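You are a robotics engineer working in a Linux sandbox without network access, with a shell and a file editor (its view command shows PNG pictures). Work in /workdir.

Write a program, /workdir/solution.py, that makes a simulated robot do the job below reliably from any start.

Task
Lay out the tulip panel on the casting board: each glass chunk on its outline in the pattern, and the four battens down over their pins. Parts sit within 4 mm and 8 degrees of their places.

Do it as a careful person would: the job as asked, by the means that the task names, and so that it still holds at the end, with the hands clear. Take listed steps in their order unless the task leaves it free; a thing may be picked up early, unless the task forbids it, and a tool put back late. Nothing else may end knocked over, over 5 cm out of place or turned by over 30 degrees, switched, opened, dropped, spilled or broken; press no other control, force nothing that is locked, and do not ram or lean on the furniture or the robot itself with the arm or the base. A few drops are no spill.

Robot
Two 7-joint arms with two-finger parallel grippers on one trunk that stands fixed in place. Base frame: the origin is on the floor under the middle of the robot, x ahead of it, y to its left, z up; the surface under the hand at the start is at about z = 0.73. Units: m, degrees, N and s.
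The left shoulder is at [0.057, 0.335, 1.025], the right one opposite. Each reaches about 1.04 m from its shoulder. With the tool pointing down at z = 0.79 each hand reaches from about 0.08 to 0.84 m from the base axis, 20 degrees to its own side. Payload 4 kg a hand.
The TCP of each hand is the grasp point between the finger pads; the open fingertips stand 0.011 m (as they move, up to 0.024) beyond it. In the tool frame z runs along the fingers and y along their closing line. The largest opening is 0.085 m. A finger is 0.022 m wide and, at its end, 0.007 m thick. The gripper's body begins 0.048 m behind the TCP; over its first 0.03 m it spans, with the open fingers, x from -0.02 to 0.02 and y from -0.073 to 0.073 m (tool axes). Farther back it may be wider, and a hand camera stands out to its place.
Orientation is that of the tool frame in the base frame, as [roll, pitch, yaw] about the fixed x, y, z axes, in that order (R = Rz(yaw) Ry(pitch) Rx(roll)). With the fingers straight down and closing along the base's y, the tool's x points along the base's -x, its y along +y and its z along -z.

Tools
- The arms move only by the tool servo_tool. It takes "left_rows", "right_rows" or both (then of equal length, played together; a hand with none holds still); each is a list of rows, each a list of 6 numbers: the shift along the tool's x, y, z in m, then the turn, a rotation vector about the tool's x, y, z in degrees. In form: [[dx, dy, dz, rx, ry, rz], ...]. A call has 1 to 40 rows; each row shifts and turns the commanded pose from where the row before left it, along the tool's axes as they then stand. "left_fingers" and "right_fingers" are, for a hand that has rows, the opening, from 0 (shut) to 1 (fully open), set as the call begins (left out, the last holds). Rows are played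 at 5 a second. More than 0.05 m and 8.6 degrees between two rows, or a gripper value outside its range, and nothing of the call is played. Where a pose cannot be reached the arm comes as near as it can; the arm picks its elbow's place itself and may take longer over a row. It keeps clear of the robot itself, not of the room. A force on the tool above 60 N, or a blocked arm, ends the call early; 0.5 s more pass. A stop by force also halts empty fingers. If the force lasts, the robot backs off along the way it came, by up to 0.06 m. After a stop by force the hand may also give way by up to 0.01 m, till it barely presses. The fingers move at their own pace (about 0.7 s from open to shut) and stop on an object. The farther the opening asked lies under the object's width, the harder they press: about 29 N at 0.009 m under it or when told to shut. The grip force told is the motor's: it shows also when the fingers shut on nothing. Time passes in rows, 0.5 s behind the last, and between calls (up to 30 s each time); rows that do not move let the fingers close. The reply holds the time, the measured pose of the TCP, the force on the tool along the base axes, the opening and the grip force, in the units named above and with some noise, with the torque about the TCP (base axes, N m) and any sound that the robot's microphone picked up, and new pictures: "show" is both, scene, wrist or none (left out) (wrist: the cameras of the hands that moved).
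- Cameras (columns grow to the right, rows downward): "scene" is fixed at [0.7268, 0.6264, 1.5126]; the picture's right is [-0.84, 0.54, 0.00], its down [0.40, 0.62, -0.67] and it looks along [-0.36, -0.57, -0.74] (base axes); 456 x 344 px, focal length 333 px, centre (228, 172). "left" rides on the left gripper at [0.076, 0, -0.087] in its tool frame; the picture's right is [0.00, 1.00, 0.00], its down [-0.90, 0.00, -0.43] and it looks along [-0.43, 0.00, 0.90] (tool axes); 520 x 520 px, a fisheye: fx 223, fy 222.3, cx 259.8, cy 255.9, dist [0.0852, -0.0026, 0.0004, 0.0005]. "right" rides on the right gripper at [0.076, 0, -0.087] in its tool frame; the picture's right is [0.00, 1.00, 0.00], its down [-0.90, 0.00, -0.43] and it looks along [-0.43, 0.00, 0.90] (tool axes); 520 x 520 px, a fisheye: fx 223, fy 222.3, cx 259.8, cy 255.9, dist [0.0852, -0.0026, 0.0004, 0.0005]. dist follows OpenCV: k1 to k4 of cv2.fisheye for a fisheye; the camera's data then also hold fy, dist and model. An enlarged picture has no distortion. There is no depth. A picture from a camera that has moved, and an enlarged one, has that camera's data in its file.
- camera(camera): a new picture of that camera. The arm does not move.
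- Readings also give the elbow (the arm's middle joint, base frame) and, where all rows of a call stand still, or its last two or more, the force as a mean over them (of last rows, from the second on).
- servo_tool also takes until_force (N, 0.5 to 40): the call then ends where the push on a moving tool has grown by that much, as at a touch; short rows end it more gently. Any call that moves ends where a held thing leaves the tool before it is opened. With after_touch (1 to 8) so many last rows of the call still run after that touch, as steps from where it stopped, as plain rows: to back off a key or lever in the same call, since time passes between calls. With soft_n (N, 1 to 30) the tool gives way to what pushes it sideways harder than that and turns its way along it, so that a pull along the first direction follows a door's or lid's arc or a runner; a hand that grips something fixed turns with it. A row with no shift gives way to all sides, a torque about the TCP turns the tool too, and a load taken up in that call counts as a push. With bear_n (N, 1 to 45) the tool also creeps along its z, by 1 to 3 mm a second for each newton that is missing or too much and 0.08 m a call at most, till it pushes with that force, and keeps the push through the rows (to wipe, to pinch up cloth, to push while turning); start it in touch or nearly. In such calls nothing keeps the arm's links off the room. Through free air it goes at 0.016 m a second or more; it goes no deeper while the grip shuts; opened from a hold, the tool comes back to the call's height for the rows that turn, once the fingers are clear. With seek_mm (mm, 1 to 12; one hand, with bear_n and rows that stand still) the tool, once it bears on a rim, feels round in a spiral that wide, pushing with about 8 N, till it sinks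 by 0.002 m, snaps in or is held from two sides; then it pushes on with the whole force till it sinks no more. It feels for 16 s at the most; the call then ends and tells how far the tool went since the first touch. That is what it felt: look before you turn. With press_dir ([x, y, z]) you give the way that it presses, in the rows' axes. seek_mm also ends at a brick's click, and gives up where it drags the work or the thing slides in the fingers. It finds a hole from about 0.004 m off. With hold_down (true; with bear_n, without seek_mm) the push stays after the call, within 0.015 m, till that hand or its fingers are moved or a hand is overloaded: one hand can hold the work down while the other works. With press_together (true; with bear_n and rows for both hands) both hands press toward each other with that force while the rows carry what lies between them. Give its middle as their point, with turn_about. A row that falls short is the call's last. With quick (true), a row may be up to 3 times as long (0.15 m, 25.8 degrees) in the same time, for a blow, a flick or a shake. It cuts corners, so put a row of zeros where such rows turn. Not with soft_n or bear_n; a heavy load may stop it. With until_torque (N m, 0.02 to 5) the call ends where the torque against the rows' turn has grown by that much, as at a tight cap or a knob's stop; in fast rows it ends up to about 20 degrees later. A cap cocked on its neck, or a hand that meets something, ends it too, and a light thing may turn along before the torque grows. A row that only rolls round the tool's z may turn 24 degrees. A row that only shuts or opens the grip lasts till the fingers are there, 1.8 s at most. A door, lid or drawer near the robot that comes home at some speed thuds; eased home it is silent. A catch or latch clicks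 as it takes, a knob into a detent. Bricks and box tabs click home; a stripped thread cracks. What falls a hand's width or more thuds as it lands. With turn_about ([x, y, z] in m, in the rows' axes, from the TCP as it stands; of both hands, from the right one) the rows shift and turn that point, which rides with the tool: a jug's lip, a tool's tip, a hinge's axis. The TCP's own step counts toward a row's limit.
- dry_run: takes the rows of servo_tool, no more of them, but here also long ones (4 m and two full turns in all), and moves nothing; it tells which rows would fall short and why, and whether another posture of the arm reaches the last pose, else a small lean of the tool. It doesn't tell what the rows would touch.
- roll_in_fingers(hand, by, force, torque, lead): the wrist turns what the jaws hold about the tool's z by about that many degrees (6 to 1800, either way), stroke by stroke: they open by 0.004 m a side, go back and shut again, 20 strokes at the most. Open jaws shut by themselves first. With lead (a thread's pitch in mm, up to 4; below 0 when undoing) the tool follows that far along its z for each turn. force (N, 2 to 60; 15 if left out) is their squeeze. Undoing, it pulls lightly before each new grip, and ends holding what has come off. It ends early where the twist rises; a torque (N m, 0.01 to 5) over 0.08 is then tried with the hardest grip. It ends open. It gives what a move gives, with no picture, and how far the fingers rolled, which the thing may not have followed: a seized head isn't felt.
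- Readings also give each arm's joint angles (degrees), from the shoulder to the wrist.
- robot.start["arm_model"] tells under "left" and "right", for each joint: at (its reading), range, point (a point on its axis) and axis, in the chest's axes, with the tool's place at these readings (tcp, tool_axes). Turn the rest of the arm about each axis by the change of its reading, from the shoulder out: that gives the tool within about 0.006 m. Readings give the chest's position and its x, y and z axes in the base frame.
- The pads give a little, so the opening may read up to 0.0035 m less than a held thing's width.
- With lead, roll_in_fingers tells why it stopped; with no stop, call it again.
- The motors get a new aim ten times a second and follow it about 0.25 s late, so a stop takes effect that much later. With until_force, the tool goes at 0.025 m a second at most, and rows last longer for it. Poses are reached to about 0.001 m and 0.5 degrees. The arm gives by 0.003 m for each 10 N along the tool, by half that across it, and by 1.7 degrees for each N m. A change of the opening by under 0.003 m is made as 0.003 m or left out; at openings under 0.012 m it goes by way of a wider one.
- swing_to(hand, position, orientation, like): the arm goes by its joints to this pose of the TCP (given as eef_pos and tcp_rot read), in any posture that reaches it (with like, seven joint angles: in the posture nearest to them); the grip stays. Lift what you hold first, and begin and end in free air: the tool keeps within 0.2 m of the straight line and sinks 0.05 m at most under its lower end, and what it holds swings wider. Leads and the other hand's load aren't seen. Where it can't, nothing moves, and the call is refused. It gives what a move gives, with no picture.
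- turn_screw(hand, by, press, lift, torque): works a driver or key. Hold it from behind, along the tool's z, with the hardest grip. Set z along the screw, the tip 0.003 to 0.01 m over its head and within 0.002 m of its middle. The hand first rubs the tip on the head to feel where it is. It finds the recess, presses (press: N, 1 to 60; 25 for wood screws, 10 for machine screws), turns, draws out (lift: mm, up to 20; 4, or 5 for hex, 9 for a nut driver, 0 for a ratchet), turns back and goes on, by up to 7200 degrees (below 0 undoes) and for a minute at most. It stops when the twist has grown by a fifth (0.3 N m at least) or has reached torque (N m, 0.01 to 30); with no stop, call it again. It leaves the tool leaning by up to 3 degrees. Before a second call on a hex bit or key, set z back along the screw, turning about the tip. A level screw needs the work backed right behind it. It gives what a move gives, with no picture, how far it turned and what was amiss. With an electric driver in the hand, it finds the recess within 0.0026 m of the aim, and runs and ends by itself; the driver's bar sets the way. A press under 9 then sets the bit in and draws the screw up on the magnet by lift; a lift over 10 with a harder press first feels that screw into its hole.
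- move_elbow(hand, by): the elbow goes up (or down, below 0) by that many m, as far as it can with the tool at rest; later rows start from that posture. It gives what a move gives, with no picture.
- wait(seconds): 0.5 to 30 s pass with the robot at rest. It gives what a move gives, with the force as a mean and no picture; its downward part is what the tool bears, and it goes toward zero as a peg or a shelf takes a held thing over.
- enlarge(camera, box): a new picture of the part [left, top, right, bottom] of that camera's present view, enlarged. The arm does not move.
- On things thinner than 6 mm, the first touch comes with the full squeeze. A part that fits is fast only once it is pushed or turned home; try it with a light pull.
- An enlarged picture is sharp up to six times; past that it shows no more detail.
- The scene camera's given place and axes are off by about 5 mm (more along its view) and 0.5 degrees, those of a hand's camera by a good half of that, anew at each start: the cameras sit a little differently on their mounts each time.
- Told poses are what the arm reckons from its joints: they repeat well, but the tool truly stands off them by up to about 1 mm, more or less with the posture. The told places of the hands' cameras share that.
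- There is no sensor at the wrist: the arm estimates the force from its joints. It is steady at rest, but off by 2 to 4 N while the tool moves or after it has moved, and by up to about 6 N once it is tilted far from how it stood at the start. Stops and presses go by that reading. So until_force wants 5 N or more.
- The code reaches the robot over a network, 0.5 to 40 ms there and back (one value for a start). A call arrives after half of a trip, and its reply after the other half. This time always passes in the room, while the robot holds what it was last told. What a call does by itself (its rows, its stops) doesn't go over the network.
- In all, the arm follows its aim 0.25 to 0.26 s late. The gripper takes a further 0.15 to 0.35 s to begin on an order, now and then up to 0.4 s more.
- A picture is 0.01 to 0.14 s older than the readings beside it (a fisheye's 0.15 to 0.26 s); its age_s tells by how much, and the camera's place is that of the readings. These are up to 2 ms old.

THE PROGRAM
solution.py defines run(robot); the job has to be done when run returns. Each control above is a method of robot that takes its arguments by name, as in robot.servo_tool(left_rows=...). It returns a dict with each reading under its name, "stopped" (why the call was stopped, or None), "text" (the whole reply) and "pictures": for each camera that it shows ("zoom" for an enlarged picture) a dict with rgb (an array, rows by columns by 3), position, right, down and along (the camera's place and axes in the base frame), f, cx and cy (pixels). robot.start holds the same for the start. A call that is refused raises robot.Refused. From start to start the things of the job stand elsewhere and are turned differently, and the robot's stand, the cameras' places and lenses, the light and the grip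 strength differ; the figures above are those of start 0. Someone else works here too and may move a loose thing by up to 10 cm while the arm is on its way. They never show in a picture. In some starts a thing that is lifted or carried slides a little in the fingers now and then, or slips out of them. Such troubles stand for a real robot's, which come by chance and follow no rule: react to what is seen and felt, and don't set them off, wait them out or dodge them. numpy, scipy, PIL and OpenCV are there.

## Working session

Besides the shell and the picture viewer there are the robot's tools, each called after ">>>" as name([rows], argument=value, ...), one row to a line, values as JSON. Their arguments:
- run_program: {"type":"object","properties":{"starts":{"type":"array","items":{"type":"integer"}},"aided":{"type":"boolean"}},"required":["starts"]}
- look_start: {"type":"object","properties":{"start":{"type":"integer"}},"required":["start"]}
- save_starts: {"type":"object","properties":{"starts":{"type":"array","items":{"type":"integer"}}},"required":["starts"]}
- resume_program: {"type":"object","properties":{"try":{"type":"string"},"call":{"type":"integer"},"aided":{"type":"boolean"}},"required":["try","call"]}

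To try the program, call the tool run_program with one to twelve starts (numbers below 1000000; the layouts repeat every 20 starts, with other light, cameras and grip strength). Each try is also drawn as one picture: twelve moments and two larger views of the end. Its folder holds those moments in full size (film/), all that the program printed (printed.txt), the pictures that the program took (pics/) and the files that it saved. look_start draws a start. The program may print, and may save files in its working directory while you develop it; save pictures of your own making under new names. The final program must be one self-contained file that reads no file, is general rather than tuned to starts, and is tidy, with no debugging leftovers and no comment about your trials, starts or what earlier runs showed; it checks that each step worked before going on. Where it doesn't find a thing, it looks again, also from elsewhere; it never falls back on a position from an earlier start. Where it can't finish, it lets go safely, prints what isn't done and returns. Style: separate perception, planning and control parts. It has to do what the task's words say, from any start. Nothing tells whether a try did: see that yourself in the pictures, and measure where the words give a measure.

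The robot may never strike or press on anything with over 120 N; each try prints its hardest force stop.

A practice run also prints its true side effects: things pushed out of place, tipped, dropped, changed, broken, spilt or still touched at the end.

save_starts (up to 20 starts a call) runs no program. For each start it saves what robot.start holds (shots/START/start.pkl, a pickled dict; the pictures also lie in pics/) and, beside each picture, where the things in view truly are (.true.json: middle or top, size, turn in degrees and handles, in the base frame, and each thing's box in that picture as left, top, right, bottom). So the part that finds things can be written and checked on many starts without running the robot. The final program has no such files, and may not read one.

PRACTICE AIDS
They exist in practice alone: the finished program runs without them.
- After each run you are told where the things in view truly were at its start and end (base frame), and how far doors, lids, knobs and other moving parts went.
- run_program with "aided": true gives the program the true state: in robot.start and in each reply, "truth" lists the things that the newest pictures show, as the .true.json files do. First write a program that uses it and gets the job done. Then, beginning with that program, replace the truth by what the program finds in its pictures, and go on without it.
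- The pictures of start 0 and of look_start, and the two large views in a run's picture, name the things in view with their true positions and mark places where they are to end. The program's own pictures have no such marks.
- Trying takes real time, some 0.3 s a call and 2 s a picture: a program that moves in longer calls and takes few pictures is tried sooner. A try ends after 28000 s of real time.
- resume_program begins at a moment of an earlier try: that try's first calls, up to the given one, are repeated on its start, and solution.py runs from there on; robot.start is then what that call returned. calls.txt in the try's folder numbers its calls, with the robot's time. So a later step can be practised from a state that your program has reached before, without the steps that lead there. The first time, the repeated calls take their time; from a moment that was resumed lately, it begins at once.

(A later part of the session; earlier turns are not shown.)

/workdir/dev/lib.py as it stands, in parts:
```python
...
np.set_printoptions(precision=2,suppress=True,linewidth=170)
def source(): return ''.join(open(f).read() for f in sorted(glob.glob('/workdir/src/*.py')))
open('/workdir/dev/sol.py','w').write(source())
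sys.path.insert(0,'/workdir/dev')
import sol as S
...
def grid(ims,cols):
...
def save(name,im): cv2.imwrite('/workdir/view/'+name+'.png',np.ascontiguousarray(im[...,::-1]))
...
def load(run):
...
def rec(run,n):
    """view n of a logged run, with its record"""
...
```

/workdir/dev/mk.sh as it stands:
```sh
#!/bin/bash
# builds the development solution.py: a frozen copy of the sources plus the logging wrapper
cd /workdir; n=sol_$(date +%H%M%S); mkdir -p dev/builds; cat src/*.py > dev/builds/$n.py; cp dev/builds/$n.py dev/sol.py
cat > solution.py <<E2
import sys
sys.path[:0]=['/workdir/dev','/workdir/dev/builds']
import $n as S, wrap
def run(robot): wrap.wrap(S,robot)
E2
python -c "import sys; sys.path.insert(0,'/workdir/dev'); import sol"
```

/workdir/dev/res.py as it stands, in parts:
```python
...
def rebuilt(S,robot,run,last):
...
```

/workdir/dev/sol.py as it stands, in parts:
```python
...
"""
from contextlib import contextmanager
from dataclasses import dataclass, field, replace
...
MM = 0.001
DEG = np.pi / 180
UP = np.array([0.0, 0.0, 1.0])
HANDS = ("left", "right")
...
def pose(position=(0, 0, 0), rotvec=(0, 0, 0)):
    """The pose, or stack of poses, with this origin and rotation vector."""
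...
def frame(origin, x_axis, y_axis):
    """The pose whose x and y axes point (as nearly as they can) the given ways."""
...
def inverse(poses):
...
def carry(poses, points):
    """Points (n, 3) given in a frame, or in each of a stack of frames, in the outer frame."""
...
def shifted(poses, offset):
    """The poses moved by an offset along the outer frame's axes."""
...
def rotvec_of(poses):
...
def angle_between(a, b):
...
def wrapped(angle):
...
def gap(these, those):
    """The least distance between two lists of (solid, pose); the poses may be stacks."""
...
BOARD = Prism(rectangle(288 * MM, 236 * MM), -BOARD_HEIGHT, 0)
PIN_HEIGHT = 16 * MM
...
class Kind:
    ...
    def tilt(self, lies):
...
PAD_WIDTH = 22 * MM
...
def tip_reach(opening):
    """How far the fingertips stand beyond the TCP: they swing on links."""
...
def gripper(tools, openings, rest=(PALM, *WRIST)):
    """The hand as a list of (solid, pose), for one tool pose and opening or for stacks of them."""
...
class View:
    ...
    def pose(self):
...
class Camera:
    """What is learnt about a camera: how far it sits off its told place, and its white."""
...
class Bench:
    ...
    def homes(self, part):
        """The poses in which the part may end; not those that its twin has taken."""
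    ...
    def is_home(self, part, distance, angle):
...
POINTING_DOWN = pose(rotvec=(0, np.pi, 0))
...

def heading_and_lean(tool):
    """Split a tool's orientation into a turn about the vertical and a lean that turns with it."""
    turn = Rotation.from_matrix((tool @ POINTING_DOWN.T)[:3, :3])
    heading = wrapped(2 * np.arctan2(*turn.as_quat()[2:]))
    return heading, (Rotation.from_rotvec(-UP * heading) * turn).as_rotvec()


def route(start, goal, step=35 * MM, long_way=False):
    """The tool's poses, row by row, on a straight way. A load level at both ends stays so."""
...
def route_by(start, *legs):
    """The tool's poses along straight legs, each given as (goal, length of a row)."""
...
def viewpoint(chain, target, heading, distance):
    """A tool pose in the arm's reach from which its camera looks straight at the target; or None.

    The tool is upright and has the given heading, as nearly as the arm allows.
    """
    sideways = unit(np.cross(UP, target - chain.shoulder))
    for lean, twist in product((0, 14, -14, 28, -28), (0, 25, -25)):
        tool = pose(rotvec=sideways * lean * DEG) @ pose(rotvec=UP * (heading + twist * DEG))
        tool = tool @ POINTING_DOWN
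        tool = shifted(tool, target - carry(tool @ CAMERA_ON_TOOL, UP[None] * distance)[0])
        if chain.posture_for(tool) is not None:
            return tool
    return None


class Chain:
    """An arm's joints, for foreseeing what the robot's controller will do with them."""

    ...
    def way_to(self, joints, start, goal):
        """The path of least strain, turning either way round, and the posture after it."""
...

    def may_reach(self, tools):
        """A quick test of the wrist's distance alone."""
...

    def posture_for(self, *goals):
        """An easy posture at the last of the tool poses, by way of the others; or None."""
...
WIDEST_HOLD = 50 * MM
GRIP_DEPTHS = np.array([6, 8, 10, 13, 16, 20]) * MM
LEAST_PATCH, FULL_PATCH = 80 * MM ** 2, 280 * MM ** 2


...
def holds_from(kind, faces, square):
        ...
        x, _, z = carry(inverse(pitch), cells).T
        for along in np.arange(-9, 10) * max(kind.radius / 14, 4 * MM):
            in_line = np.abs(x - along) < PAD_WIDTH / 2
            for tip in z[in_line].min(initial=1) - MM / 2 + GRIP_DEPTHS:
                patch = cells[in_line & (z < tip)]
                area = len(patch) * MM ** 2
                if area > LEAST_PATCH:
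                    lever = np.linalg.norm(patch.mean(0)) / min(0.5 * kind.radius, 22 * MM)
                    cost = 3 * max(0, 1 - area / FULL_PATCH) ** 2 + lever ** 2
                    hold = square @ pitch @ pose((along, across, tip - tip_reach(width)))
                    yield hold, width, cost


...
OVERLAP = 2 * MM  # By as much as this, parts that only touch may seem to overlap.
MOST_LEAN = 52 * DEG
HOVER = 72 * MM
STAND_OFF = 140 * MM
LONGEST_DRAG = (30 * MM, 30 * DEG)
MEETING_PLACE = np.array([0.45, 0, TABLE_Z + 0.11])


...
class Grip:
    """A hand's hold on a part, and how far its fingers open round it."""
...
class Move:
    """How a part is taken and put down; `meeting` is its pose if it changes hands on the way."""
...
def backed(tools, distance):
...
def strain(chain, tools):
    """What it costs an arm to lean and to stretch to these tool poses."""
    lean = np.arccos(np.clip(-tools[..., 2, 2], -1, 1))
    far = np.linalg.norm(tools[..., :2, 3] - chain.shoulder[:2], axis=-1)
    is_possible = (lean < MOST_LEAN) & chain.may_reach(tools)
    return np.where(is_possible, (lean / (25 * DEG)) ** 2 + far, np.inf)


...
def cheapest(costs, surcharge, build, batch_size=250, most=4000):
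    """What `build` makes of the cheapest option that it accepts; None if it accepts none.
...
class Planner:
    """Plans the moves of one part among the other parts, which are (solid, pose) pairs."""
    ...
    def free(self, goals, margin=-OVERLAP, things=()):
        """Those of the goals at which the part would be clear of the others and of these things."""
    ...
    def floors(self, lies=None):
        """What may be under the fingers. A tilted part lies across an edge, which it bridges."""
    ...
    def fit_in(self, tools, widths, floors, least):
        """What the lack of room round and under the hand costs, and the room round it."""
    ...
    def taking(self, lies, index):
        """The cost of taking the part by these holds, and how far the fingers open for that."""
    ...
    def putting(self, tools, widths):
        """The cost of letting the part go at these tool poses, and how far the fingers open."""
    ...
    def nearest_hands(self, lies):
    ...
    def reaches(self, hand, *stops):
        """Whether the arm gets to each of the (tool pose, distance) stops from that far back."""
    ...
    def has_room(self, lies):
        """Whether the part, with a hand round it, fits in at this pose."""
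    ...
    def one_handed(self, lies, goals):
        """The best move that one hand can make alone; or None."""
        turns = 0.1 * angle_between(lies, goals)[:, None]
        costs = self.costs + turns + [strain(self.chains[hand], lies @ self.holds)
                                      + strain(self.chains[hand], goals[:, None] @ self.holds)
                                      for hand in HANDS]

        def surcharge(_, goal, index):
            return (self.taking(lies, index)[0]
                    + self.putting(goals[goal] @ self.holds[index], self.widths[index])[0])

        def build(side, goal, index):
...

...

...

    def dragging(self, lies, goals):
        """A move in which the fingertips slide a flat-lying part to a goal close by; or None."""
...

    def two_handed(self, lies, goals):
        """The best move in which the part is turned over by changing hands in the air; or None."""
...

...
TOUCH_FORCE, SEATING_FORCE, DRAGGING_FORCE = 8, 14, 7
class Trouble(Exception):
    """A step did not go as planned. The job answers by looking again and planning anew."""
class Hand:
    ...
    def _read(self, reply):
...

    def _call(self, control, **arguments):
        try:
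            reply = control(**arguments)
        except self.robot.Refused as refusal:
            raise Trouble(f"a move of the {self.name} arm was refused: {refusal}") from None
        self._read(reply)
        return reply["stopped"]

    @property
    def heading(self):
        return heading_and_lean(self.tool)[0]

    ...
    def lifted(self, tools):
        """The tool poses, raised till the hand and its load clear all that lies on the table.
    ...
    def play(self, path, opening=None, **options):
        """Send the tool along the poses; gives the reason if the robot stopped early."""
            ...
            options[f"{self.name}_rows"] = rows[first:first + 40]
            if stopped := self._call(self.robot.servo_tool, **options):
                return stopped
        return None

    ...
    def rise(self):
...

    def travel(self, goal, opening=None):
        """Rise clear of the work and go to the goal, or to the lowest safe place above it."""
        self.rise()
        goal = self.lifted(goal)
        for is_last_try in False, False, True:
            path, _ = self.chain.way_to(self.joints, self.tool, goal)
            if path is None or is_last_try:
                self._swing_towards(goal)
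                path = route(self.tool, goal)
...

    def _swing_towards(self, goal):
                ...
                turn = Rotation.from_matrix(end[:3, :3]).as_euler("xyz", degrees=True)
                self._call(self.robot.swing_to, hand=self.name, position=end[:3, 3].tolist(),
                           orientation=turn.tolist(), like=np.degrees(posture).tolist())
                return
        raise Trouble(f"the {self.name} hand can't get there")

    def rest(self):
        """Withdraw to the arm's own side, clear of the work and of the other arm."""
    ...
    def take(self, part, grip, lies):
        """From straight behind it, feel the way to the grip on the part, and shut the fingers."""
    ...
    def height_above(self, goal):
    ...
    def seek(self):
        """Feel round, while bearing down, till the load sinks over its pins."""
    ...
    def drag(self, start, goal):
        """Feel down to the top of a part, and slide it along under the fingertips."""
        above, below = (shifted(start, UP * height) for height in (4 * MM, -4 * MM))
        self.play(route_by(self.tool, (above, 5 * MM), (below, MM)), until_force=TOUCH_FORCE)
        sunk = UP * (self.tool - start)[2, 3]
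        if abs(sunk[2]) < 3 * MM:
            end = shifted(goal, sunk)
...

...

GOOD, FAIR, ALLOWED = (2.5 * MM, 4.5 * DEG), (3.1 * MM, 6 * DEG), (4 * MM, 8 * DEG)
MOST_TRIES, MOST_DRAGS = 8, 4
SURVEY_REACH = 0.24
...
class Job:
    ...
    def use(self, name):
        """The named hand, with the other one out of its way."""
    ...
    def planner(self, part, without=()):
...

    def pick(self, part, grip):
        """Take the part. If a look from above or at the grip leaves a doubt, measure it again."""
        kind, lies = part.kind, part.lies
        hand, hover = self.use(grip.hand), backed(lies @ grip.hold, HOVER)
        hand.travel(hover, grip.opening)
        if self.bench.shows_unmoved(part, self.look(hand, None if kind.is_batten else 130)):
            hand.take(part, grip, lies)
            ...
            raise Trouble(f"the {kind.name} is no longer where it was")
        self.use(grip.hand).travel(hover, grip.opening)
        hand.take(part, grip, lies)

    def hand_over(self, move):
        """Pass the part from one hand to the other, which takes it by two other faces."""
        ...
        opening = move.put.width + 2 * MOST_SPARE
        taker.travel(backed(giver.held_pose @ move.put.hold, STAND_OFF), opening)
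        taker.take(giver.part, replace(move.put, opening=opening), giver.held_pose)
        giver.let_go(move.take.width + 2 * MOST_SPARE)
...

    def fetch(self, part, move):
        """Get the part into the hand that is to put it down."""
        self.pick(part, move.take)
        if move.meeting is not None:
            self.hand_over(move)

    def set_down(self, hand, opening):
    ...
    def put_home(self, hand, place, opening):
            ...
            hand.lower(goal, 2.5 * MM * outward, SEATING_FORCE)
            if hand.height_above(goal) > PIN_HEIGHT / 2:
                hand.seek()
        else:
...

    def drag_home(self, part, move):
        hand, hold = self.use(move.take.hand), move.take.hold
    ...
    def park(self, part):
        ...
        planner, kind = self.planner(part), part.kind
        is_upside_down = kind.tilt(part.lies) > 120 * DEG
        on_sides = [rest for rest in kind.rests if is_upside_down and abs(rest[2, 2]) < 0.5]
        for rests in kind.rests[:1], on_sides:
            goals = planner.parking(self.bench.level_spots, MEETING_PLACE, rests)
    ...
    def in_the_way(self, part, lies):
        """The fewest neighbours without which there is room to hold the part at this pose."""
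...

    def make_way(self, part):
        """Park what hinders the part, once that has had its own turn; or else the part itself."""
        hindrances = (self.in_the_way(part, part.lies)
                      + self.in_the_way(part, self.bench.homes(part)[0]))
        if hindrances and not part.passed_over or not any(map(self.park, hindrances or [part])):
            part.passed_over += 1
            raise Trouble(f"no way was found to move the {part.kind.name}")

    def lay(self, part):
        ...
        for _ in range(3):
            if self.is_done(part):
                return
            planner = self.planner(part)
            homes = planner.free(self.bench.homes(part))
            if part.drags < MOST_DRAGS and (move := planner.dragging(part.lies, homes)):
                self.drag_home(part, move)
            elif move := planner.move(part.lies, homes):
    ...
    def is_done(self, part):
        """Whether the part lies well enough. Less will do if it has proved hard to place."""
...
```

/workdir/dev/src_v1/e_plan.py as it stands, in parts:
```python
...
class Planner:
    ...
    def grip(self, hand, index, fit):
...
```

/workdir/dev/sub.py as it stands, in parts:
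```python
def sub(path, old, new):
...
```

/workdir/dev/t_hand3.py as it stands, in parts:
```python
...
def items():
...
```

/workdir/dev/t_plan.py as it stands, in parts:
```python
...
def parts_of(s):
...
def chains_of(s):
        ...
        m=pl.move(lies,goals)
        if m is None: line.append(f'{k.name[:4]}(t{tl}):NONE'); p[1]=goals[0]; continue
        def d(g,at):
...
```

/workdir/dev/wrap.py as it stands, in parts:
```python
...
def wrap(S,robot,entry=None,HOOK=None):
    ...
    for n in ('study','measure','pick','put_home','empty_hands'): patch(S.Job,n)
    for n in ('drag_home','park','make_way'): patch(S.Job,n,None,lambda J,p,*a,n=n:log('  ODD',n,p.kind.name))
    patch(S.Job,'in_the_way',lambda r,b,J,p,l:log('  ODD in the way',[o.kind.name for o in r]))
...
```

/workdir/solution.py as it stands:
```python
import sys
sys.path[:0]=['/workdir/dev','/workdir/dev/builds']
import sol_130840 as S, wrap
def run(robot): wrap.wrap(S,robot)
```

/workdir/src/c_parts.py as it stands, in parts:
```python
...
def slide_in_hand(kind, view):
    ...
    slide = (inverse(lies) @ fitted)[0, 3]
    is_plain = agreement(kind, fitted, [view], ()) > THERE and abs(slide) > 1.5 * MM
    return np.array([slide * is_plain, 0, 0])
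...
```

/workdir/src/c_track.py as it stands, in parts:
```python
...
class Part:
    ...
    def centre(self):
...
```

```bash
cd /workdir/dev; python - <<'E'
from sub import sub
# ---- holds
sub('src/e_plan.py','''GRIP_DEPTHS = np.array([6, 8, 10, 13, 16, 20]) * MM
LEAST_PATCH, FULL_PATCH = 80 * MM ** 2, 280 * MM ** 2
''','''GRIP_DEPTHS, FULL_DEPTH = np.array([6, 8, 10, 13, 16, 20]) * MM, 13 * MM
GRIP_OFFSETS = np.r_[-84:-40:13, -36:37:4, 45:90:13] * MM
LEAST_PATCH, FULL_PATCH = 80 * MM ** 2, 280 * MM ** 2
''')
sub('src/e_plan.py','''        for along in np.arange(-9, 10) * max(kind.radius / 14, 4 * MM):
            in_line = np.abs(x - along) < PAD_WIDTH / 2
            for tip in z[in_line].min(initial=1) - MM / 2 + GRIP_DEPTHS:
                patch = cells[in_line & (z < tip)]
                area = len(patch) * MM ** 2
                if area > LEAST_PATCH:
                    lever = np.linalg.norm(patch.mean(0)) / min(0.5 * kind.radius, 22 * MM)
                    cost = 3 * max(0, 1 - area / FULL_PATCH) ** 2 + lever ** 2
                    hold = square @ pitch @ pose((along, across, tip - tip_reach(width)))
                    yield hold, width, cost
''','''        for along, depth in product(GRIP_OFFSETS, GRIP_DEPTHS):
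            in_line = np.abs(x - along) < PAD_WIDTH / 2
            tip = z[in_line].min(initial=1) - MM / 2 + depth
            patch = cells[in_line & (z < tip)]
            area = len(patch) * MM ** 2
            if area > LEAST_PATCH:
                lever = np.linalg.norm(patch.mean(0)) / min(0.5 * kind.radius, 22 * MM)
                cost = (lever ** 2 + 3 * max(0, 1 - area / FULL_PATCH) ** 2
                        + 7 * max(0, 1 - depth / FULL_DEPTH) ** 2)
                yield square @ pitch @ pose((along, across, tip - tip_reach(width))), width, cost
''')
# ---- wrist roll
sub('src/d_motion.py','''def heading_and_lean(tool):
    """Split a tool's orientation into a turn about the vertical and a lean that turns with it."""
    turn = Rotation.from_matrix((tool @ POINTING_DOWN.T)[:3, :3])
    heading = wrapped(2 * np.arctan2(*turn.as_quat()[2:]))
    return heading, (Rotation.from_rotvec(-UP * heading) * turn).as_rotvec()
''','''def heading_of(tools):
    """How far the tools are turned about the vertical from pointing down, whatever their lean."""
    turn = tools @ POINTING_DOWN.T
    return np.arctan2(turn[..., 1, 0] - turn[..., 0, 1], turn[..., 0, 0] + turn[..., 1, 1])


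def heading_and_lean(tool):
    """Split a tool's orientation into a turn about the vertical and a lean that turns with it."""
    heading = heading_of(tool)
    return heading, rotvec_of(pose(rotvec=-UP * heading) @ tool @ POINTING_DOWN.T)
''')
sub('src/d_motion.py','''    def may_reach(self, tools):''','''    def is_detour(self, joints, start, goal):
        """Whether the way is longer from this posture than from an easy one."""
        easy = self.posture_for(start)
        best = None if easy is None else self.way_to(easy, start, goal)[0]
        path, _ = self.way_to(joints, start, goal)
        return best is not None and (path is None or len(path) > len(best))

    def twist_and_roll(self, tools):
        """The tools' headings, counted on from the easy one, and about how far the wrist rolls."""
        outward = tools[..., :3, 3] - self.shoulder
        bearing = np.arctan2(outward[..., 1], outward[..., 0])
        roll = wrapped(heading_of(tools) - heading_of(self.easy_tool) - bearing)
        return bearing + roll, roll

    def may_reach(self, tools):''')
sub('src/e_plan.py','''    """What it costs an arm to lean and to stretch to these tool poses."""
    lean = np.arccos(np.clip(-tools[..., 2, 2], -1, 1))
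    far = np.linalg.norm(tools[..., :2, 3] - chain.shoulder[:2], axis=-1)
    is_possible = (lean < MOST_LEAN) & chain.may_reach(tools)
    return np.where(is_possible, (lean / (25 * DEG)) ** 2 + far, np.inf)
''','''    """What it costs an arm to lean, to stretch and to roll its wrist to these tool poses."""
    lean = np.arccos(np.clip(-tools[..., 2, 2], -1, 1))
    far = np.linalg.norm(tools[..., :2, 3] - chain.shoulder[:2], axis=-1)
    cost = (lean / (25 * DEG)) ** 2 + far + 0.5 * (chain.twist_and_roll(tools)[1] / np.pi) ** 6
    return np.where((lean < MOST_LEAN) & chain.may_reach(tools), cost, np.inf)
''')
sub('src/e_plan.py','''        turns = 0.1 * angle_between(lies, goals)[:, None]
        costs = self.costs + turns + [strain(self.chains[hand], lies @ self.holds)
                                      + strain(self.chains[hand], goals[:, None] @ self.holds)
                                      for hand in HANDS]

''','''        starts, ends = lies @ self.holds, goals[:, None] @ self.holds

        def carrying(chain):
            twist = chain.twist_and_roll(ends)[0] - chain.twist_and_roll(starts)[0]
            return strain(chain, starts) + strain(chain, ends) + 3 * self.kind.radius * abs(twist)

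''')
sub('src/e_plan.py','''            return (self.taking(lies, index)[0]
                    + self.putting(goals[goal] @ self.holds[index], self.widths[index])[0])
''','''            return (self.taking(lies, index)[0]
                    + self.putting(ends[goal, index], self.widths[index])[0])
''')
sub('src/e_plan.py','''            return None

        return cheapest(costs, surcharge, build)
''','''            return None

        costs = self.costs + [carrying(self.chains[hand]) for hand in HANDS]
        return cheapest(costs, surcharge, build)
''')
# ---- drags
old=open('/workdir/src/e_plan.py').read(); a=old.index('    def dragging('); b=old.index('    def two_handed(')
sub('src/e_plan.py',old[a:b],'''    def long_axis(self, lies):
        """The level direction in which the part, lying so, is longest."""
        return np.linalg.svd((self.kind.solid.corners @ lies[:3, :3].T) * (1, 1, 0))[2][0]

    def dragging(self, lies, goal):
        """A move in which the fingertips, set on top of the part, slide it to the goal; or None."""
        solid, opening = self.kind.solid, 0.6 * self.kind.radius
        for hand, closing in product(self.nearest_hands(lies), self.long_axis(lies) * [[1], [-1]]):
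            sinking = (pose(np.arange(140, 0, -1)[:, None] * UP * MM / 2)
                       @ frame(lies[:3, 3], np.cross(UP, closing), closing))
            touch = sinking[np.argmax(gap(gripper(sinking, opening), [(solid, lies)]) < 0)]
            hold = inverse(lies) @ touch
            tools = route(touch, goal @ hold, 2 * MM)
            pieces = [(solid, tools @ inverse(hold)), *gripper(tools, opening)]
            if (gap(pieces, [*self.things, (BOARD, self.board)]).min() > -OVERLAP
                    and self.reaches(hand, (touch, HOVER), (goal @ hold, 0))):
                return Move(*[Grip(hand, hold, opening, opening)] * 2, goal)
        return None

    def dragging_home(self, lies, homes):
        """A drag to a home, if the part lies flat close by it; or None."""
        for home in homes:
            shift, turn = (home - lies)[:3, 3], angle_between(lies, home)
            if (self.kind.tilt(lies) < DEG and abs(shift[2]) < MM
                    and np.less((np.linalg.norm(shift), turn), LONGEST_DRAG).all()):
                return self.dragging(lies, home)
        return None

    def drags_clear(self, lies):
        """The shortest drags along and across the part after which it can be held.

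        None of them leads towards the table's edge, which lies between the board and the robot.
        """
        along = self.long_axis(lies)
        ways = [np.cross(UP, along), np.cross(along, UP), along, -along]
        nearest, moves = min(lies[0, 3], self.board[0, 3]) - 10 * MM, {}
        for distance, (i, way) in product(CLEARING_DRAGS, enumerate(ways)):
            goal = shifted(lies, distance * way)
            move = i not in moves and goal[0, 3] > nearest and self.dragging(lies, goal)
            if move and self.has_room(goal):
                moves[i] = move
        return list(moves.values())

''')
sub('src/e_plan.py','''LONGEST_DRAG = (30 * MM, 30 * DEG)
''','''LONGEST_DRAG = (30 * MM, 30 * DEG)
CLEARING_DRAGS = np.array([15, 30, 60, 100]) * MM
''')
# ---- control
sub('src/f_control.py','return heading_and_lean(self.tool)[0]','return heading_of(self.tool)')
sub('src/f_control.py','''    def travel(self, goal, opening=None):
        """Rise clear of the work and go to the goal, or to the lowest safe place above it."""
        self.rise()
        goal = self.lifted(goal)
        for is_last_try in False, False, True:
            path, _ = self.chain.way_to(self.joints, self.tool, goal)
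            if path is None or is_last_try:
''','''    def travel(self, goal, opening=None, onward=None):
        """Rise clear of the work and go to the goal, or to the lowest safe place above it.

        If a load is to be carried `onward`, the arm arrives in a posture that suits that way.
        """
        self.rise()
        goal = self.lifted(goal)
        for is_last_try in False, False, True:
            path, posture = self.chain.way_to(self.joints, self.tool, goal)
            if (path is None or is_last_try
                    or onward is not None and self.chain.is_detour(posture, goal, onward)):
''')
sub('src/f_control.py','''                self._call(self.robot.swing_to, hand=self.name, position=end[:3, 3].tolist(),
                           orientation=turn.tolist(), like=np.degrees(posture).tolist())
                return
''','''                with suppress(self.robot.Refused):
                    self._read(self.robot.swing_to(
                        hand=self.name, position=end[:3, 3].tolist(), orientation=turn.tolist(),
                        like=np.degrees(posture).tolist()))
                    return
''')
sub('src/f_control.py','''    def _call(self, control, **arguments):
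        try:
            reply = control(**arguments)
        except self.robot.Refused as refusal:
            raise Trouble(f"a move of the {self.name} arm was refused: {refusal}") from None
        self._read(reply)
        return reply["stopped"]

''','')
sub('src/f_control.py','''            if stopped := self._call(self.robot.servo_tool, **options):
                return stopped
''','''            try:
                reply = self.robot.servo_tool(**options)
            except self.robot.Refused as refusal:
                raise Trouble(f"a move of the {self.name} arm was refused: {refusal}") from None
            self._read(reply)
            if reply["stopped"]:
                return reply["stopped"]
''')
sub('src/a_model.py','from contextlib import contextmanager','from contextlib import contextmanager, suppress')
sub('src/f_control.py','''for height in (4 * MM, -4 * MM))
        self.play(route_by(self.tool, (above, 5 * MM), (below, MM)), until_force=TOUCH_FORCE)
        sunk = UP * (self.tool - start)[2, 3]
        if abs(sunk[2]) < 3 * MM:''','''for height in (5 * MM, -6 * MM))
        self.play(route_by(self.tool, (above, 5 * MM), (below, MM)), until_force=TOUCH_FORCE)
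        sunk = UP * (self.tool - start)[2, 3]
        if abs(sunk[2]) < 4.5 * MM:''')
# ---- job
sub('src/g_job.py','''    def pick(self, part, grip):
        """Take the part. If a look from above or at the grip leaves a doubt, measure it again."""
        kind, lies = part.kind, part.lies
        hand, hover = self.use(grip.hand), backed(lies @ grip.hold, HOVER)
        hand.travel(hover, grip.opening)
''','''    def pick(self, part, grip, bound_for):
        """Take the part. If a look from above or at the grip leaves a doubt, measure it again."""
        kind, lies = part.kind, part.lies
        hand, hover = self.use(grip.hand), backed(lies @ grip.hold, HOVER)
        onward = hand.lifted(bound_for @ grip.hold)
        hand.travel(hover, grip.opening, onward)
''')
sub('src/g_job.py','''        self.use(grip.hand).travel(hover, grip.opening)
''','''        self.use(grip.hand).travel(hover, grip.opening, onward)
''')
sub('src/g_job.py','''        taker.travel(backed(giver.held_pose @ move.put.hold, STAND_OFF), opening)
''','''        taker.travel(backed(giver.held_pose @ move.put.hold, STAND_OFF), opening,
                     taker.lifted(move.goal @ move.put.hold))
''')
sub('src/g_job.py','''        self.pick(part, move.take)
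        if move.meeting is not None:
            self.hand_over(move)
''','''        if move.meeting is None:
            self.pick(part, move.take, move.goal)
        else:
            self.pick(part, move.take, move.meeting)
            self.hand_over(move)
''')
sub('src/g_job.py','''            if hand.height_above(goal) > PIN_HEIGHT / 2:
                hand.seek()''','''            if hand.height_above(goal) > PIN_HEIGHT / 4:
                hand.seek()''')
sub('src/g_job.py','def drag_home(self, part, move):','def drag(self, part, move):')
sub('src/g_job.py','''        is_upside_down = kind.tilt(part.lies) > 120 * DEG
        on_sides = [rest for rest in kind.rests if is_upside_down and abs(rest[2, 2]) < 0.5]
''','''        is_tipped = kind.tilt(part.lies) > 30 * DEG
        on_sides = [rest for rest in kind.rests if is_tipped and abs(rest[2, 2]) < 0.5]
''')
sub('src/g_job.py','''    def make_way(self, part):
        """Park what hinders the part, once that has had its own turn; or else the part itself."""
        hindrances = (self.in_the_way(part, part.lies)
                      + self.in_the_way(part, self.bench.homes(part)[0]))
        if hindrances and not part.passed_over or not any(map(self.park, hindrances or [part])):
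            part.passed_over += 1
            raise Trouble(f"no way was found to move the {part.kind.name}")
''','''    def drag_clear(self, part):
        """Slide the part to where it can be held, if there is a way: another way each time."""
        moves = self.planner(part).drags_clear(part.lies)
        if moves:
            self.drag(part, moves[part.drags % len(moves)])
        return bool(moves)

    def make_way(self, part):
        """Park what hinders the part, once that has had its own turn; or else shift the part."""
        hindrances = (self.in_the_way(part, part.lies)
                      + self.in_the_way(part, self.bench.homes(part)[0]))
        if hindrances and not part.passed_over or not (
                any(map(self.park, hindrances or [part])) or self.drag_clear(part)):
            part.passed_over += 1
            raise Trouble(f"no way was found to move the {part.kind.name}")
''')
sub('src/g_job.py','''            if self.is_done(part):
                return
            planner''','''            if self.bench.is_home(part, *VERY_GOOD):
                return
            planner''')
sub('src/g_job.py','''(move := planner.dragging(part.lies, homes)):
                self.drag_home(part, move)''','''(move := planner.dragging_home(part.lies, homes)):
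                self.drag(part, move)''')
sub('src/g_job.py','''GOOD, FAIR, ALLOWED = (2.5 * MM, 4.5 * DEG), (3.1 * MM, 6 * DEG), (4 * MM, 8 * DEG)
''','''VERY_GOOD, GOOD, FAIR, ALLOWED = np.array([(1.9, 3.5), (2.5, 4.5), (3.1, 6), (4, 8)]) * (MM, DEG)
''')
sub('src/c_parts.py','abs(slide) > 1.5 * MM','abs(slide) > 2.5 * MM')
sub('dev/wrap.py',"('drag_home','park','make_way')","('drag','drag_clear','park','make_way')")
E
cat > t_seq.py <<'E'
from lib import *
from t_plan import *
from collections import defaultdict
R=defaultdict(list); rng=np.random.default_rng(0)
for s in map(int,sys.argv[1:]):
    P,B=parts_of(s); C=chains_of(s); t0=time.time(); notes=[]
    P=sorted(P,key=lambda p:(S.CHUNKS+S.BATTENS).index(p[0]))
    for p in P:
        k,lies,tl=p
        pl=S.Planner(k,[(q[0].solid,q[1]) for q in P if q is not p],B,C)
        goals=pl.free(np.array([B@pc@sy for pc in k.places for sy in k.symmetries]),-0.002)
        m=pl.move(lies,goals)
        if m is None: notes.append(f'{k.name[:4]}(t{tl}):NONE'); p[1]=goals[0]; continue
        tip=S.carry(m.put.hold,S.UP[None]*S.tip_reach(m.put.width))[0]; up=np.sign(m.goal[2,2])
        a,b=(S.shifted(x@m.take.hold,S.UP*0.06) for x in (lies,m.goal)); ch=C[m.take.hand]; j=ch.posture_for(a)
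        path,e=ch.way_to(j,a,b) if j is not None and m.meeting is None else (None,None)
        tw=np.nan if path is None else np.degrees(abs(S.wrapped(np.diff([S.heading_and_lean(x)[0] for x in [a,*path]])).sum()))
        if not tw<185: notes.append(f'{k.name[:4]}(t{tl}):twist{tw:.0f}')
        R[k.name].append([(k.height/2-tip[2]*up)*1000,np.hypot(*tip[:2])*1000,min(20,pl.fit_in(m.goal@m.put.hold,m.put.width,pl.floors(),0)[1]*1000),tw])
        p[1]=m.goal if k.is_batten else S.shifted(m.goal,np.r_[rng.normal(0,0.0007,2),0])
    print(s,round(time.time()-t0),*notes,end=' | ',flush=True)
print()
for k,x in R.items():
    x=np.array(x); q=lambda i:np.nanpercentile(x[:,i],[0,50,100]).round(1)
    print(f'{k:13s}','depth',q(0),'off',q(1),'room',q(2),'twist',q(3))
E
mkdir -p old; sed -e "s#/workdir/src/#/workdir/dev/src_v3/#; s#/workdir/dev/sol.py#/workdir/dev/old/sol.py#; s#sys.path.insert(0,'/workdir/dev')#sys.path.insert(0,'/workdir/dev/old')#" lib.py > old/lib.py; cp t_plan.py t_seq.py old/
(cd old; python t_seq.py 0 1 2 3 4 5 6 7 8 9 16 19 > out.txt 2>&1) & python t_seq.py 0 1 2 3 4 5 6 7 8 9 16 19; wait; cat old/out.txt
```

```text
0 21 | 1 5 | 2 6 | 3 8 pink(t90):twistnan gree(t0):twist194 purp(t0):twistnan | 4 11 shor(t90):twistnan | 5 7 purp(t90):twistnan | 6 8 | 7 8 | 8 9 purp(t23):NONE shor(t90):twistnan | 9 5 crea(t0):twist186 | 16 5 | 19 8 pink(t0):twist191 | 
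blue chunk    depth [16. 16. 16.] off [12. 12. 12.] room [6.7 6.7 6.7] twist [  4.   75.5 164. ]
pink chunk    depth [16.  16.  17.1] off [ 4.1 20.  20. ] room [1.6 3.3 5.4] twist [  0.  63. 191.]
orange chunk  depth [ 9. 16. 16.] off [4.1 4.1 4.1] room [20. 20. 20.] twist [  6.   66.5 165. ]
red chunk     depth [15.6 16.  19. ] off [20.  20.  26.1] room [3.8 4.4 6.3] twist [ 31. 157. 177.]
yellow chunk  depth [16. 16. 16.] off [4. 4. 4.] room [6.8 6.8 7.8] twist [ 3.   8.5 18. ]
cream chunk   depth [16. 16. 16.] off [0.4 0.4 0.4] room [20. 20. 20.] twist [  2.   85.5 186. ]
green chunk   depth [16. 16. 16.] off [0.3 0.3 0.3] room [11.2 12.7 13.3] twist [  2.  123.5 194. ]
teal chunk    depth [13. 16. 16.] off [0.5 0.5 0.7] room [10.1 10.9 11.9] twist [  1.  76. 151.]
brown chunk   depth [16. 16. 16.] off [0.5 0.5 0.5] room [6.2 7.4 7.9] twist [  0.  84. 184.]
purple chunk  depth [11.5 16.  16. ] off [1.  4.1 8.1] room [5.7 6.6 9.2] twist [  5.   64.1 174. ]
short batten  depth [10. 16. 16.] off [ 0.  10.2 20. ] room [5.5 6.7 9.4] twist [  0.   8. 102.]
long batten   depth [ 9.8 16.  16. ] off [ 8.9 16.  20. ] room [4.2 5.8 7.6] twist [ 1. 85. 93.]
0 18 blue(t0):twist356 shor(t0):twist359 long(t0):twist272 | 1 6 blue(t0):twist350 gree(t0):twist199 shor(t0):twist350 shor(t0):twist345 | 2 6 blue(t0):twist281 oran(t0):twist195 teal(t0):twist216 shor(t13):twist348 long(t0):twist265 | 3 7 pink(t90):twistnan red (t0):twist259 gree(t0):twist194 purp(t0):twistnan | 4 9 pink(t15):twist314 brow(t0):twist222 shor(t90):twistnan | 5 8 red (t0):twist249 gree(t0):twist350 purp(t90):twistnan shor(t13):twist262 long(t0):twistnan | 6 6 pink(t0):twist278 shor(t0):twist360 long(t0):twist271 long(t0):twist268 | 7 8 blue(t0):twist314 teal(t0):twist209 shor(t0):twist359 | 8 10 gree(t0):twist239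 purp(t23):NONE shor(t90):twistnan | 9 7 blue(t0):twist269 pink(t12):twist360 red (t0):twist213 crea(t0):twist186 shor(t0):twist358 long(t0):twist268 | 16 7 blue(t0):twist347 crea(t0):twist349 gree(t0):twist203 long(t0):twist267 long(t0):twist273 | 19 7 blue(t0):twist258 pink(t0):twist191 crea(t0):twist260 gree(t0):twist297 brow(t0):twist249 | 
blue chunk    depth [16. 16. 16.] off [12. 12. 12.] room [6.7 6.7 6.7] twist [  4.  263.5 356. ]
pink chunk    depth [16.  16.  17.1] off [ 4.1 19.6 20. ] room [1.6 3.3 5.4] twist [  5. 151. 360.]
orange chunk  depth [ 9. 16. 16.] off [4.1 4.1 4.1] room [20. 20. 20.] twist [  6.   66.5 195. ]
red chunk     depth [15.6 16.  19. ] off [20.  20.  26.1] room [3.8 4.4 6.3] twist [ 31. 172. 259.]
yellow chunk  depth [16. 16. 16.] off [4. 4. 4.] room [6.8 6.8 7.8] twist [ 3.   8.5 18. ]
cream chunk   depth [16. 16. 16.] off [0.4 0.4 0.4] room [20. 20. 20.] twist [  2.  98. 349.]
green chunk   depth [16. 16. 16.] off [0.3 0.3 0.3] room [11.2 12.7 13.3] twist [  2.  162.5 350. ]
teal chunk    depth [13. 16. 16.] off [0.5 0.5 0.7] room [10.1 10.9 11.9] twist [  1.  76. 216.]
brown chunk   depth [16. 16. 16.] off [0.5 0.5 0.5] room [6.2 7.4 7.9] twist [  0.  84. 249.]
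purple chunk  depth [11.5 16.  16. ] off [1.  4.1 4.5] room [5.7 6.4 8. ] twist [  5.   64.1 174. ]
short batten  depth [10. 16. 16.] off [ 0.   9.4 19.2] room [4.7 7.2 9.4] twist [  1.  80. 360.]
long batten   depth [ 6. 16. 16.] off [ 9.5 14.2 19. ] room [4.3 5.9 6.9] twist [  1.  89. 273.]
```

```bash
cd /workdir; cat dev/res.py dev/mkres.sh; grep -n "short batten" runs/024_start76/log.txt | cut -c1-170 | sed -n 1,40p; tail -5 runs/024_start76/log.txt | cut -c1-250; head -30 runs/024_start76/printed.txt
```

```text
"""entry for resume_program: rebuilds the job's state from a logged run"""
import pickle,glob,numpy as np
def rebuilt(S,robot,run,last):
    R=[pickle.load(open(f'/workdir/runs/{run}/views/{n:03}.pkl','rb')) for n in range(1,last+1)]
    st=pickle.load(open('/workdir/shots/0/start.pkl','rb'))
    for k in ('arm_model',): robot.start.setdefault(k,st[k])
    job=S.Job(robot)
    for d in R: job.hands[d['hand']].camera=S.Camera(**d['view']['camera'])
    B=job.bench; B.board=R[-1]['board']
    for d in R[14:]:
        for p,(n,P) in zip(B.parts,d['parts']):
            if P is not None: B._take(p,1,P)
    return job
def finish(S,job):
    with S.reported():
        job.inspect()
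        job.lay_all(S.CHUNKS+S.BATTENS)
    job.withdraw()
def test_way(S,job):
    B=job.bench; job.inspect(); job.lay_all(S.CHUNKS+S.BATTENS)
    blue=B.parts[4]; bat=min(B.parts[2:4],key=lambda p:np.linalg.norm(p.centre-blue.centre))
    job.park(bat); job.park(blue)
    for want in (0,-1):
      with S.reported():
        job.study(blue); pl=job.planner(blue); rests=[r for r in blue.kind.rests if abs(r[2,2]-want)<0.1]
        m=pl.two_handed(blue.lies,pl.parking(B.level_spots,S.MEETING_PLACE,rests))
        print('inject',want,m is not None)
        if m: job.fetch(blue,m); job.put_aside(job.hands[m.put.hand],m)
    job.attend_to(bat); job.study(blue)
#!/bin/bash
# mkres.sh RUN LASTVIEW 'python statements on job'
cd /workdir; dev/mk.sh; sed -i '$d' solution.py
cat >> solution.py <<E2
import res, numpy as np
def entry(robot):
    job=res.rebuilt(S,robot,'$1',$2)
    $3
    res.finish(S,job)
def run(robot): wrap.wrap(S,robot,entry)
E2
6:   78 r  32 c15    find short batten v5,6,7 1.12 at[ 446 -438  752] t0/0 err[-0.6  0.5  0. ] y0 
7:   81 r  32 c15    find short batten v5,6,7 1.10 at[ 455 -316  752] t0/0 err[-0.6  0.4  0. ] y-0 
93:  872 r 604 c231 LAY short batten 1
94:  889 r 619 c236   find short batten v89,90 1.07 at[ 447 -439  752] t0/0 err[-0.4  0.4  0. ] y0 
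105:  974 r 681 c260   find short batten v98,99 1.03 at[ 482 -176  760] t0/0 err[0.  0.5 0. ] y0 home 0.8 0.4 moved [-0.1  0.5 -1.6]
106:  974 r 681 c260 LAY short batten 1
107:  986 r 690 c264   find short batten v100,101 1.04 at[ 455 -315  752] t0/0 err[-0.5  0.5  0. ] y0 
111: 1009 r 709 c271   TROUBLE travel the short batten slipped out of the fingers
114: 1032 r 725 c277   find short batten v104,105,106 0.79 at[ 450 -214  740] t90/90 err[-0.1  0.6  0. ] y-0 moved [-11.  -91.3 -12. ]
115: 1032 r 725 c277 LAY short batten 2
116: 1046 r 737 c281   find short batten v107,108 0.64 at[ 450 -215  740] t90/90 err[0.  0.3 0. ] y0 
117: 1061 r 748 c285   find short batten v107,108,109,110 0.70 at[ 450 -214  740] t90/90 err[0.1 0.5 0. ] y0 
119: 1066 r 748 c285   ODD make_way short batten
122: 1072 r 748 c285   ODD park short batten
123: 1092 r 769 c289   find short batten v111,112 0.63 at[ 450 -215  740] t90/90 err[-0.2  0.5  0. ] y0 
124: 1110 r 784 c293   find short batten v111,112,113,114 0.68 at[ 450 -215  740] t90/90 err[-0.1  0.4  0. ] y0 
127: 1114 r 784 c293   TROUBLE make_way no way was found to move the short batten
170: 1492 r1104 c420 LAY short batten 3
171: 1504 r1115 c425   find short batten v172,173 0.63 at[ 450 -214  740] t90/90 err[-0.1  0.8  0. ] y0 
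172: 1515 r1125 c429   find short batten v172,173,174,175 0.69 at[ 450 -214  740] t90/90 err[0.  0.5 0. ] y0 
174: 1520 r1125 c429   ODD make_way short batten
177: 1521 r1125 c429   ODD park short batten
178: 1536 r1143 c433   find short batten v176,177 0.65 at[ 450 -215  740] t90/90 err[-0.1 -0.   0. ] y0 
179: 1549 r1154 c437   find short batten v176,177,178,179 0.70 at[ 450 -215  740] t90/90 err[-0.1  0.4  0. ] y0 
182: 1553 r1154 c437   TROUBLE make_way no way was found to move the short batten
186: 1573 r1173 c443 LAY short batten 4
187: 1584 r1183 c447   find short batten v183,184 0.63 at[ 450 -215  740] t90/90 err[-0.2  0.5  0. ] y0 
188: 1598 r1194 c451   find short batten v183,184,185,186 0.68 at[ 450 -214  740] t90/90 err[0.  0.6 0. ] y0 
190: 1602 r1194 c451   ODD make_way short batten
193: 1603 r1194 c451   ODD park short batten
194: 1618 r1211 c455   find short batten v187,188 0.64 at[ 450 -215  740] t90/90 err[-0.1  0.5  0. ] y0 
195: 1630 r1221 c459   find short batten v187,188,189,190 0.69 at[ 450 -214  740] t90/90 err[0.  0.5 0. ] y0 
198: 1634 r1221 c459   TROUBLE make_way no way was found to move the short batten
200: 1651 r1238 c465 LAY short batten 5
201: 1661 r1248 c469   find short batten v194,195 0.63 at[ 450 -215  740] t90/90 err[-0.2  0.3  0. ] y0 
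202: 1673 r1259 c473   find short batten v194,195,196,197 0.68 at[ 450 -215  740] t90/90 err[-0.2  0.4  0. ] y0 
204: 1679 r1259 c473   ODD make_way short batten
207: 1680 r1259 c473   ODD park short batten
208: 1694 r1277 c477   find short batten v198,199 0.61 at[ 450 -214  740] t90/90 err[0.  0.6 0. ] y0 
209: 1705 r1288 c481   find short batten v198,199,200,201 0.68 at[ 450 -214  740] t90/90 err[0.2 0.7 0. ] y0 
 2006 r1533 c553   inspect
 2006 r1533 c553   look_over_board [ 1.6 -1.6  0.   3.1]
 2027 r1552 c561   board r v238,239,240,241 [474.1 -54.1 748.3] y-86.41 err[0.1 0.9]
 2036 r1560 c562 FINAL lon 0.9 0.2 lon missing sho 0.5 0.6 sho blu 1.4 0.4 pin 1.2 0.2 ora 0.8 0.5 red 0.3 0.5 yel 0.6 0.5 cre 1.6 0.2 gre 0.4 0.2 tea 0.8 0.6 bro 0.4 0.1 pur 0.4 0.0
 2036 r1560 c562 END
Trouble: the short batten slipped out of the fingers.
Trouble: no way was found to move the short batten.
Trouble: the long batten slipped out of the fingers.
Trouble: the long batten was not found.
Trouble: no way was found to move the short batten.
Trouble: no way was found to move the short batten.
Trouble: no way was found to move the short batten.
Trouble: no way was found to move the short batten.
Trouble: no way was found to move the short batten.
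Trouble: no way was found to move the short batten.
Not done: long batten, short batten.
```

```bash
cd /workdir/dev; sed -n 128,150p ../runs/024_start76/log.txt | cut -c1-170; cat > t_clear.py <<'E'
from lib import *
from t_plan import *
import res
class R: start=pickle.load(open('/workdir/shots/16/start.pkl','rb')); Refused=Exception
job=res.rebuilt(S,R,'024_start76',111)
p=min(job.bench.parts[2:4],key=lambda p:p.centre[2]); print(p.centre,job.bench.board[:3,3])
pl=job.planner(p); t=time.time(); M=pl.drags_clear(p.lies); print(time.time()-t)
for m in M:
    mm=pl.move(m.goal,pl.free(job.bench.homes(p)))
    print((m.goal-p.lies)[:3,3]*1000,m.take.hand,(p.lies@m.take.hold)[:3,3]*1000,S.tip_reach(m.take.opening),'then',mm and (mm.take.hand,mm.put.hand),time.time()-t)
q=job.bench.parts[5]; pl=job.planner(q); m=pl.dragging_home(q.lies,pl.free(job.bench.homes(q))); print(m.take.hold,q.kind.height/2+S.tip_reach(m.take.opening))
save('x',grid([rec('024_start76',n).rgb for n in (107,108,109,110)],2))
E
python t_clear.py
```

```text
 1114 r 784 c293   survey [ 0.5 -0.2  0.8]
 1136 r 804 c299 LAY long batten 1
 1150 r 813 c303   find long batten v118,119 1.03 at[ 457 -366  752] t0/0 err[0.6 0.2 0. ] y-0 
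 1152 r 813 c303   move r lean0 spare7.0 tip[19  0 -4] > r lean0 spare1.2 tip[19  0 -4]
 1163 r 826 c307   took w-0.1 [0.2 0.3 0.3] [-0.5 -3.3  0.6]
 1171 r 832 c311   slide v122 [0. 0. 0.] 1.01
 1178 r 838 c312   lowered [-0.1  0.1 -0.5] [-0.1 -0.1  0. ] F [-1.4 -2.6  6.8] False
 1191 r 850 c318   board r v123,124 [474.3 -53.9 748.3] y-86.51 err[0.3 1.1]
 1194 r 850 c318   find long batten v123,124 1.07 at[571 -49 760] t0/0 err[-0.1  0.1  0. ] y0 home 1.0 0.1 
 1195 r 850 c318 LAY long batten 1
 1211 r 868 c322   find long batten v125,126 1.05 at[ 455 -266  752] t0/0 err[-0.4  0.2  0. ] y-0 
 1211 r 868 c322   move r lean0 spare7.0 tip[9 0 6] > r lean0 spare1.2 tip[9 0 6]
 1211 r 868 c322   swing r  ['pick'] [ 32  26  26 110 -15  47  93] to [ 445 -266  854] 1 from [ 455 -242  876] -89
 1226 r 884 c328   took w-0.1 [-0.2 -0.   0.3] [-1.2 -2.   1.8]
 1235 r 890 c331   STOP ['travel'] stopped in row 18 (right hand): the held thing left the tool; the commanded pose is now the measured one
 1235 r 890 c331   TROUBLE travel the long batten slipped out of the fingers
 1235 r 890 c331   survey [ 0.4 -0.2  0.9]
 1237 r 892 c332   SOUND ['heard: thud']
 1250 r 903 c337   board r v129,130,131 [474.  -54.9 748.3] y-86.42 err[-0.   0.1]
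 1254 r 903 c337 SEEK long batten 2
 1269 r 915 c341   board r v132,133 [473.7 -54.9 748.3] y-86.43 err[-0.3  0.1]
 1271 r 915 c341   find long batten v132,133 0.00 at[ 406 -170  760] t0/0 err[-164.9 -121.3    0. ] y-48 MISSING 
 1284 r 926 c345   board r v132,133,134,135 [474.  -54.8 748.3] y-86.53 err[-0.   0.2]
[ 0.45 -0.21  0.74] [ 0.47 -0.05  0.75]
18.487279891967773
[  1.32 -14.94   0.  ] right [ 450.14 -214.5   770.  ] 0.020021516322319147 then ('right', 'left') 22.38478684425354
[99.61  8.8   0.  ] right [ 450.14 -214.5   770.  ] 0.020021516322319147 then ('right', 'left') 25.708290815353394
[[-0.97 -0.26 -0.    0.  ]
 [-0.26  0.97  0.    0.  ]
 [-0.   -0.   -1.    0.03]
 [ 0.    0.    0.    1.  ]] 0.03459178480359096
```

View /workdir/view/x.png

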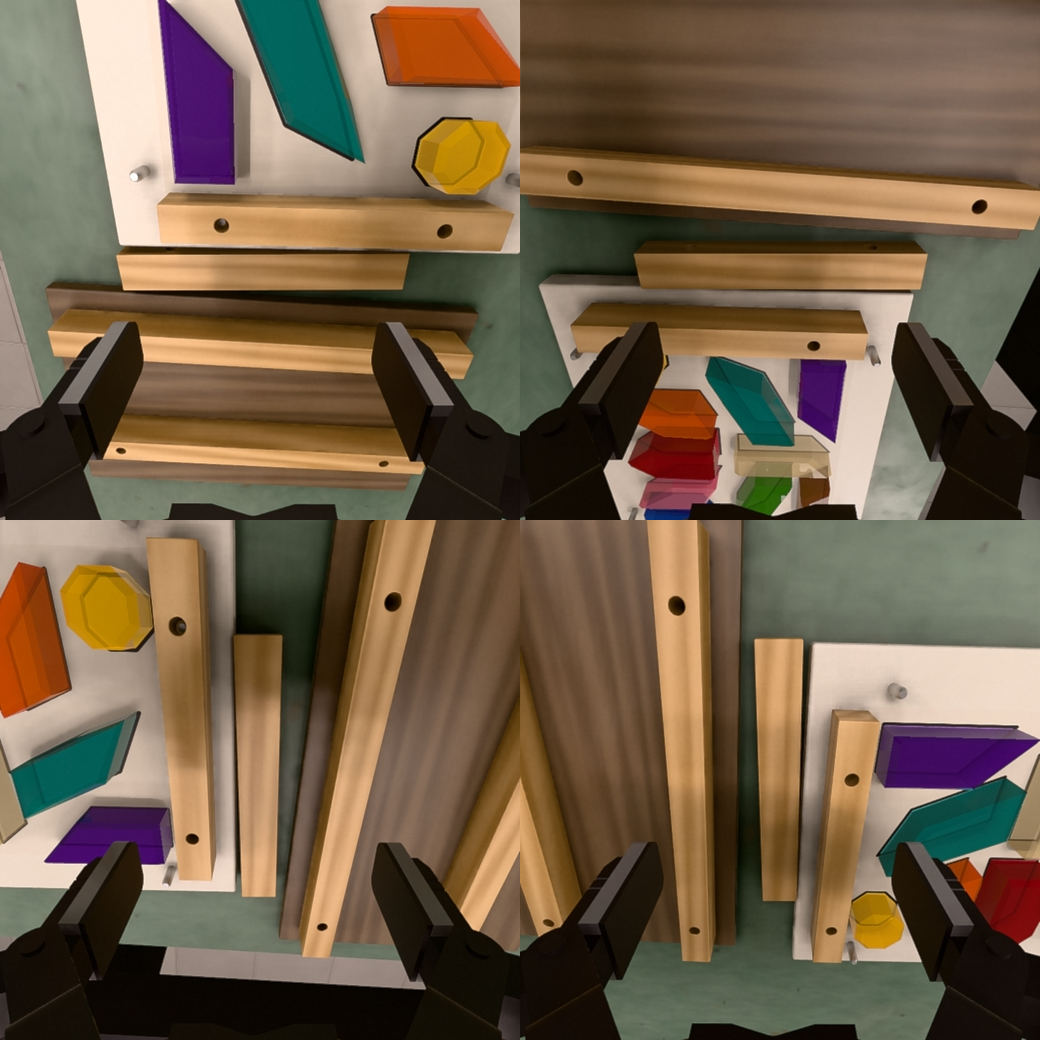

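```bash
cd /workdir; python - <<'E'
import re
s=open('dev/res.py').read()
s=s.replace("    for d in R: job.hands[d['hand']].camera=S.Camera(**d['view']['camera'])\n","    for d in R: job.hands[d['hand']].camera=S.Camera(**d['view']['camera'])\n    W=pickle.load(open('/workdir/dev/white.pkl','rb'))\n    for h in S.HANDS: job.hands[h].camera.white=W.get((run,h),job.hands[h].camera.white)\n")
open('dev/res.py','w').write(s)
E
dev/mkres.sh 024_start76 108 'pass'; cat solution.py; sed -n 278,284p runs/024_start76/calls.txt | cut -c1-150
```

```text
import sys
sys.path[:0]=['/workdir/dev','/workdir/dev/builds']
import sol_142025 as S, wrap
import res, numpy as np
def entry(robot):
    job=res.rebuilt(S,robot,'024_start76',108)
    pass
    res.finish(S,job)
def run(robot): wrap.wrap(S,robot,entry)
278 731.9 s servo_tool
279 731.9 s enlarge
280 737.3 s servo_tool
281 737.3 s enlarge
282 742.4 s servo_tool
283 742.4 s enlarge
284 747.9 s servo_tool
```

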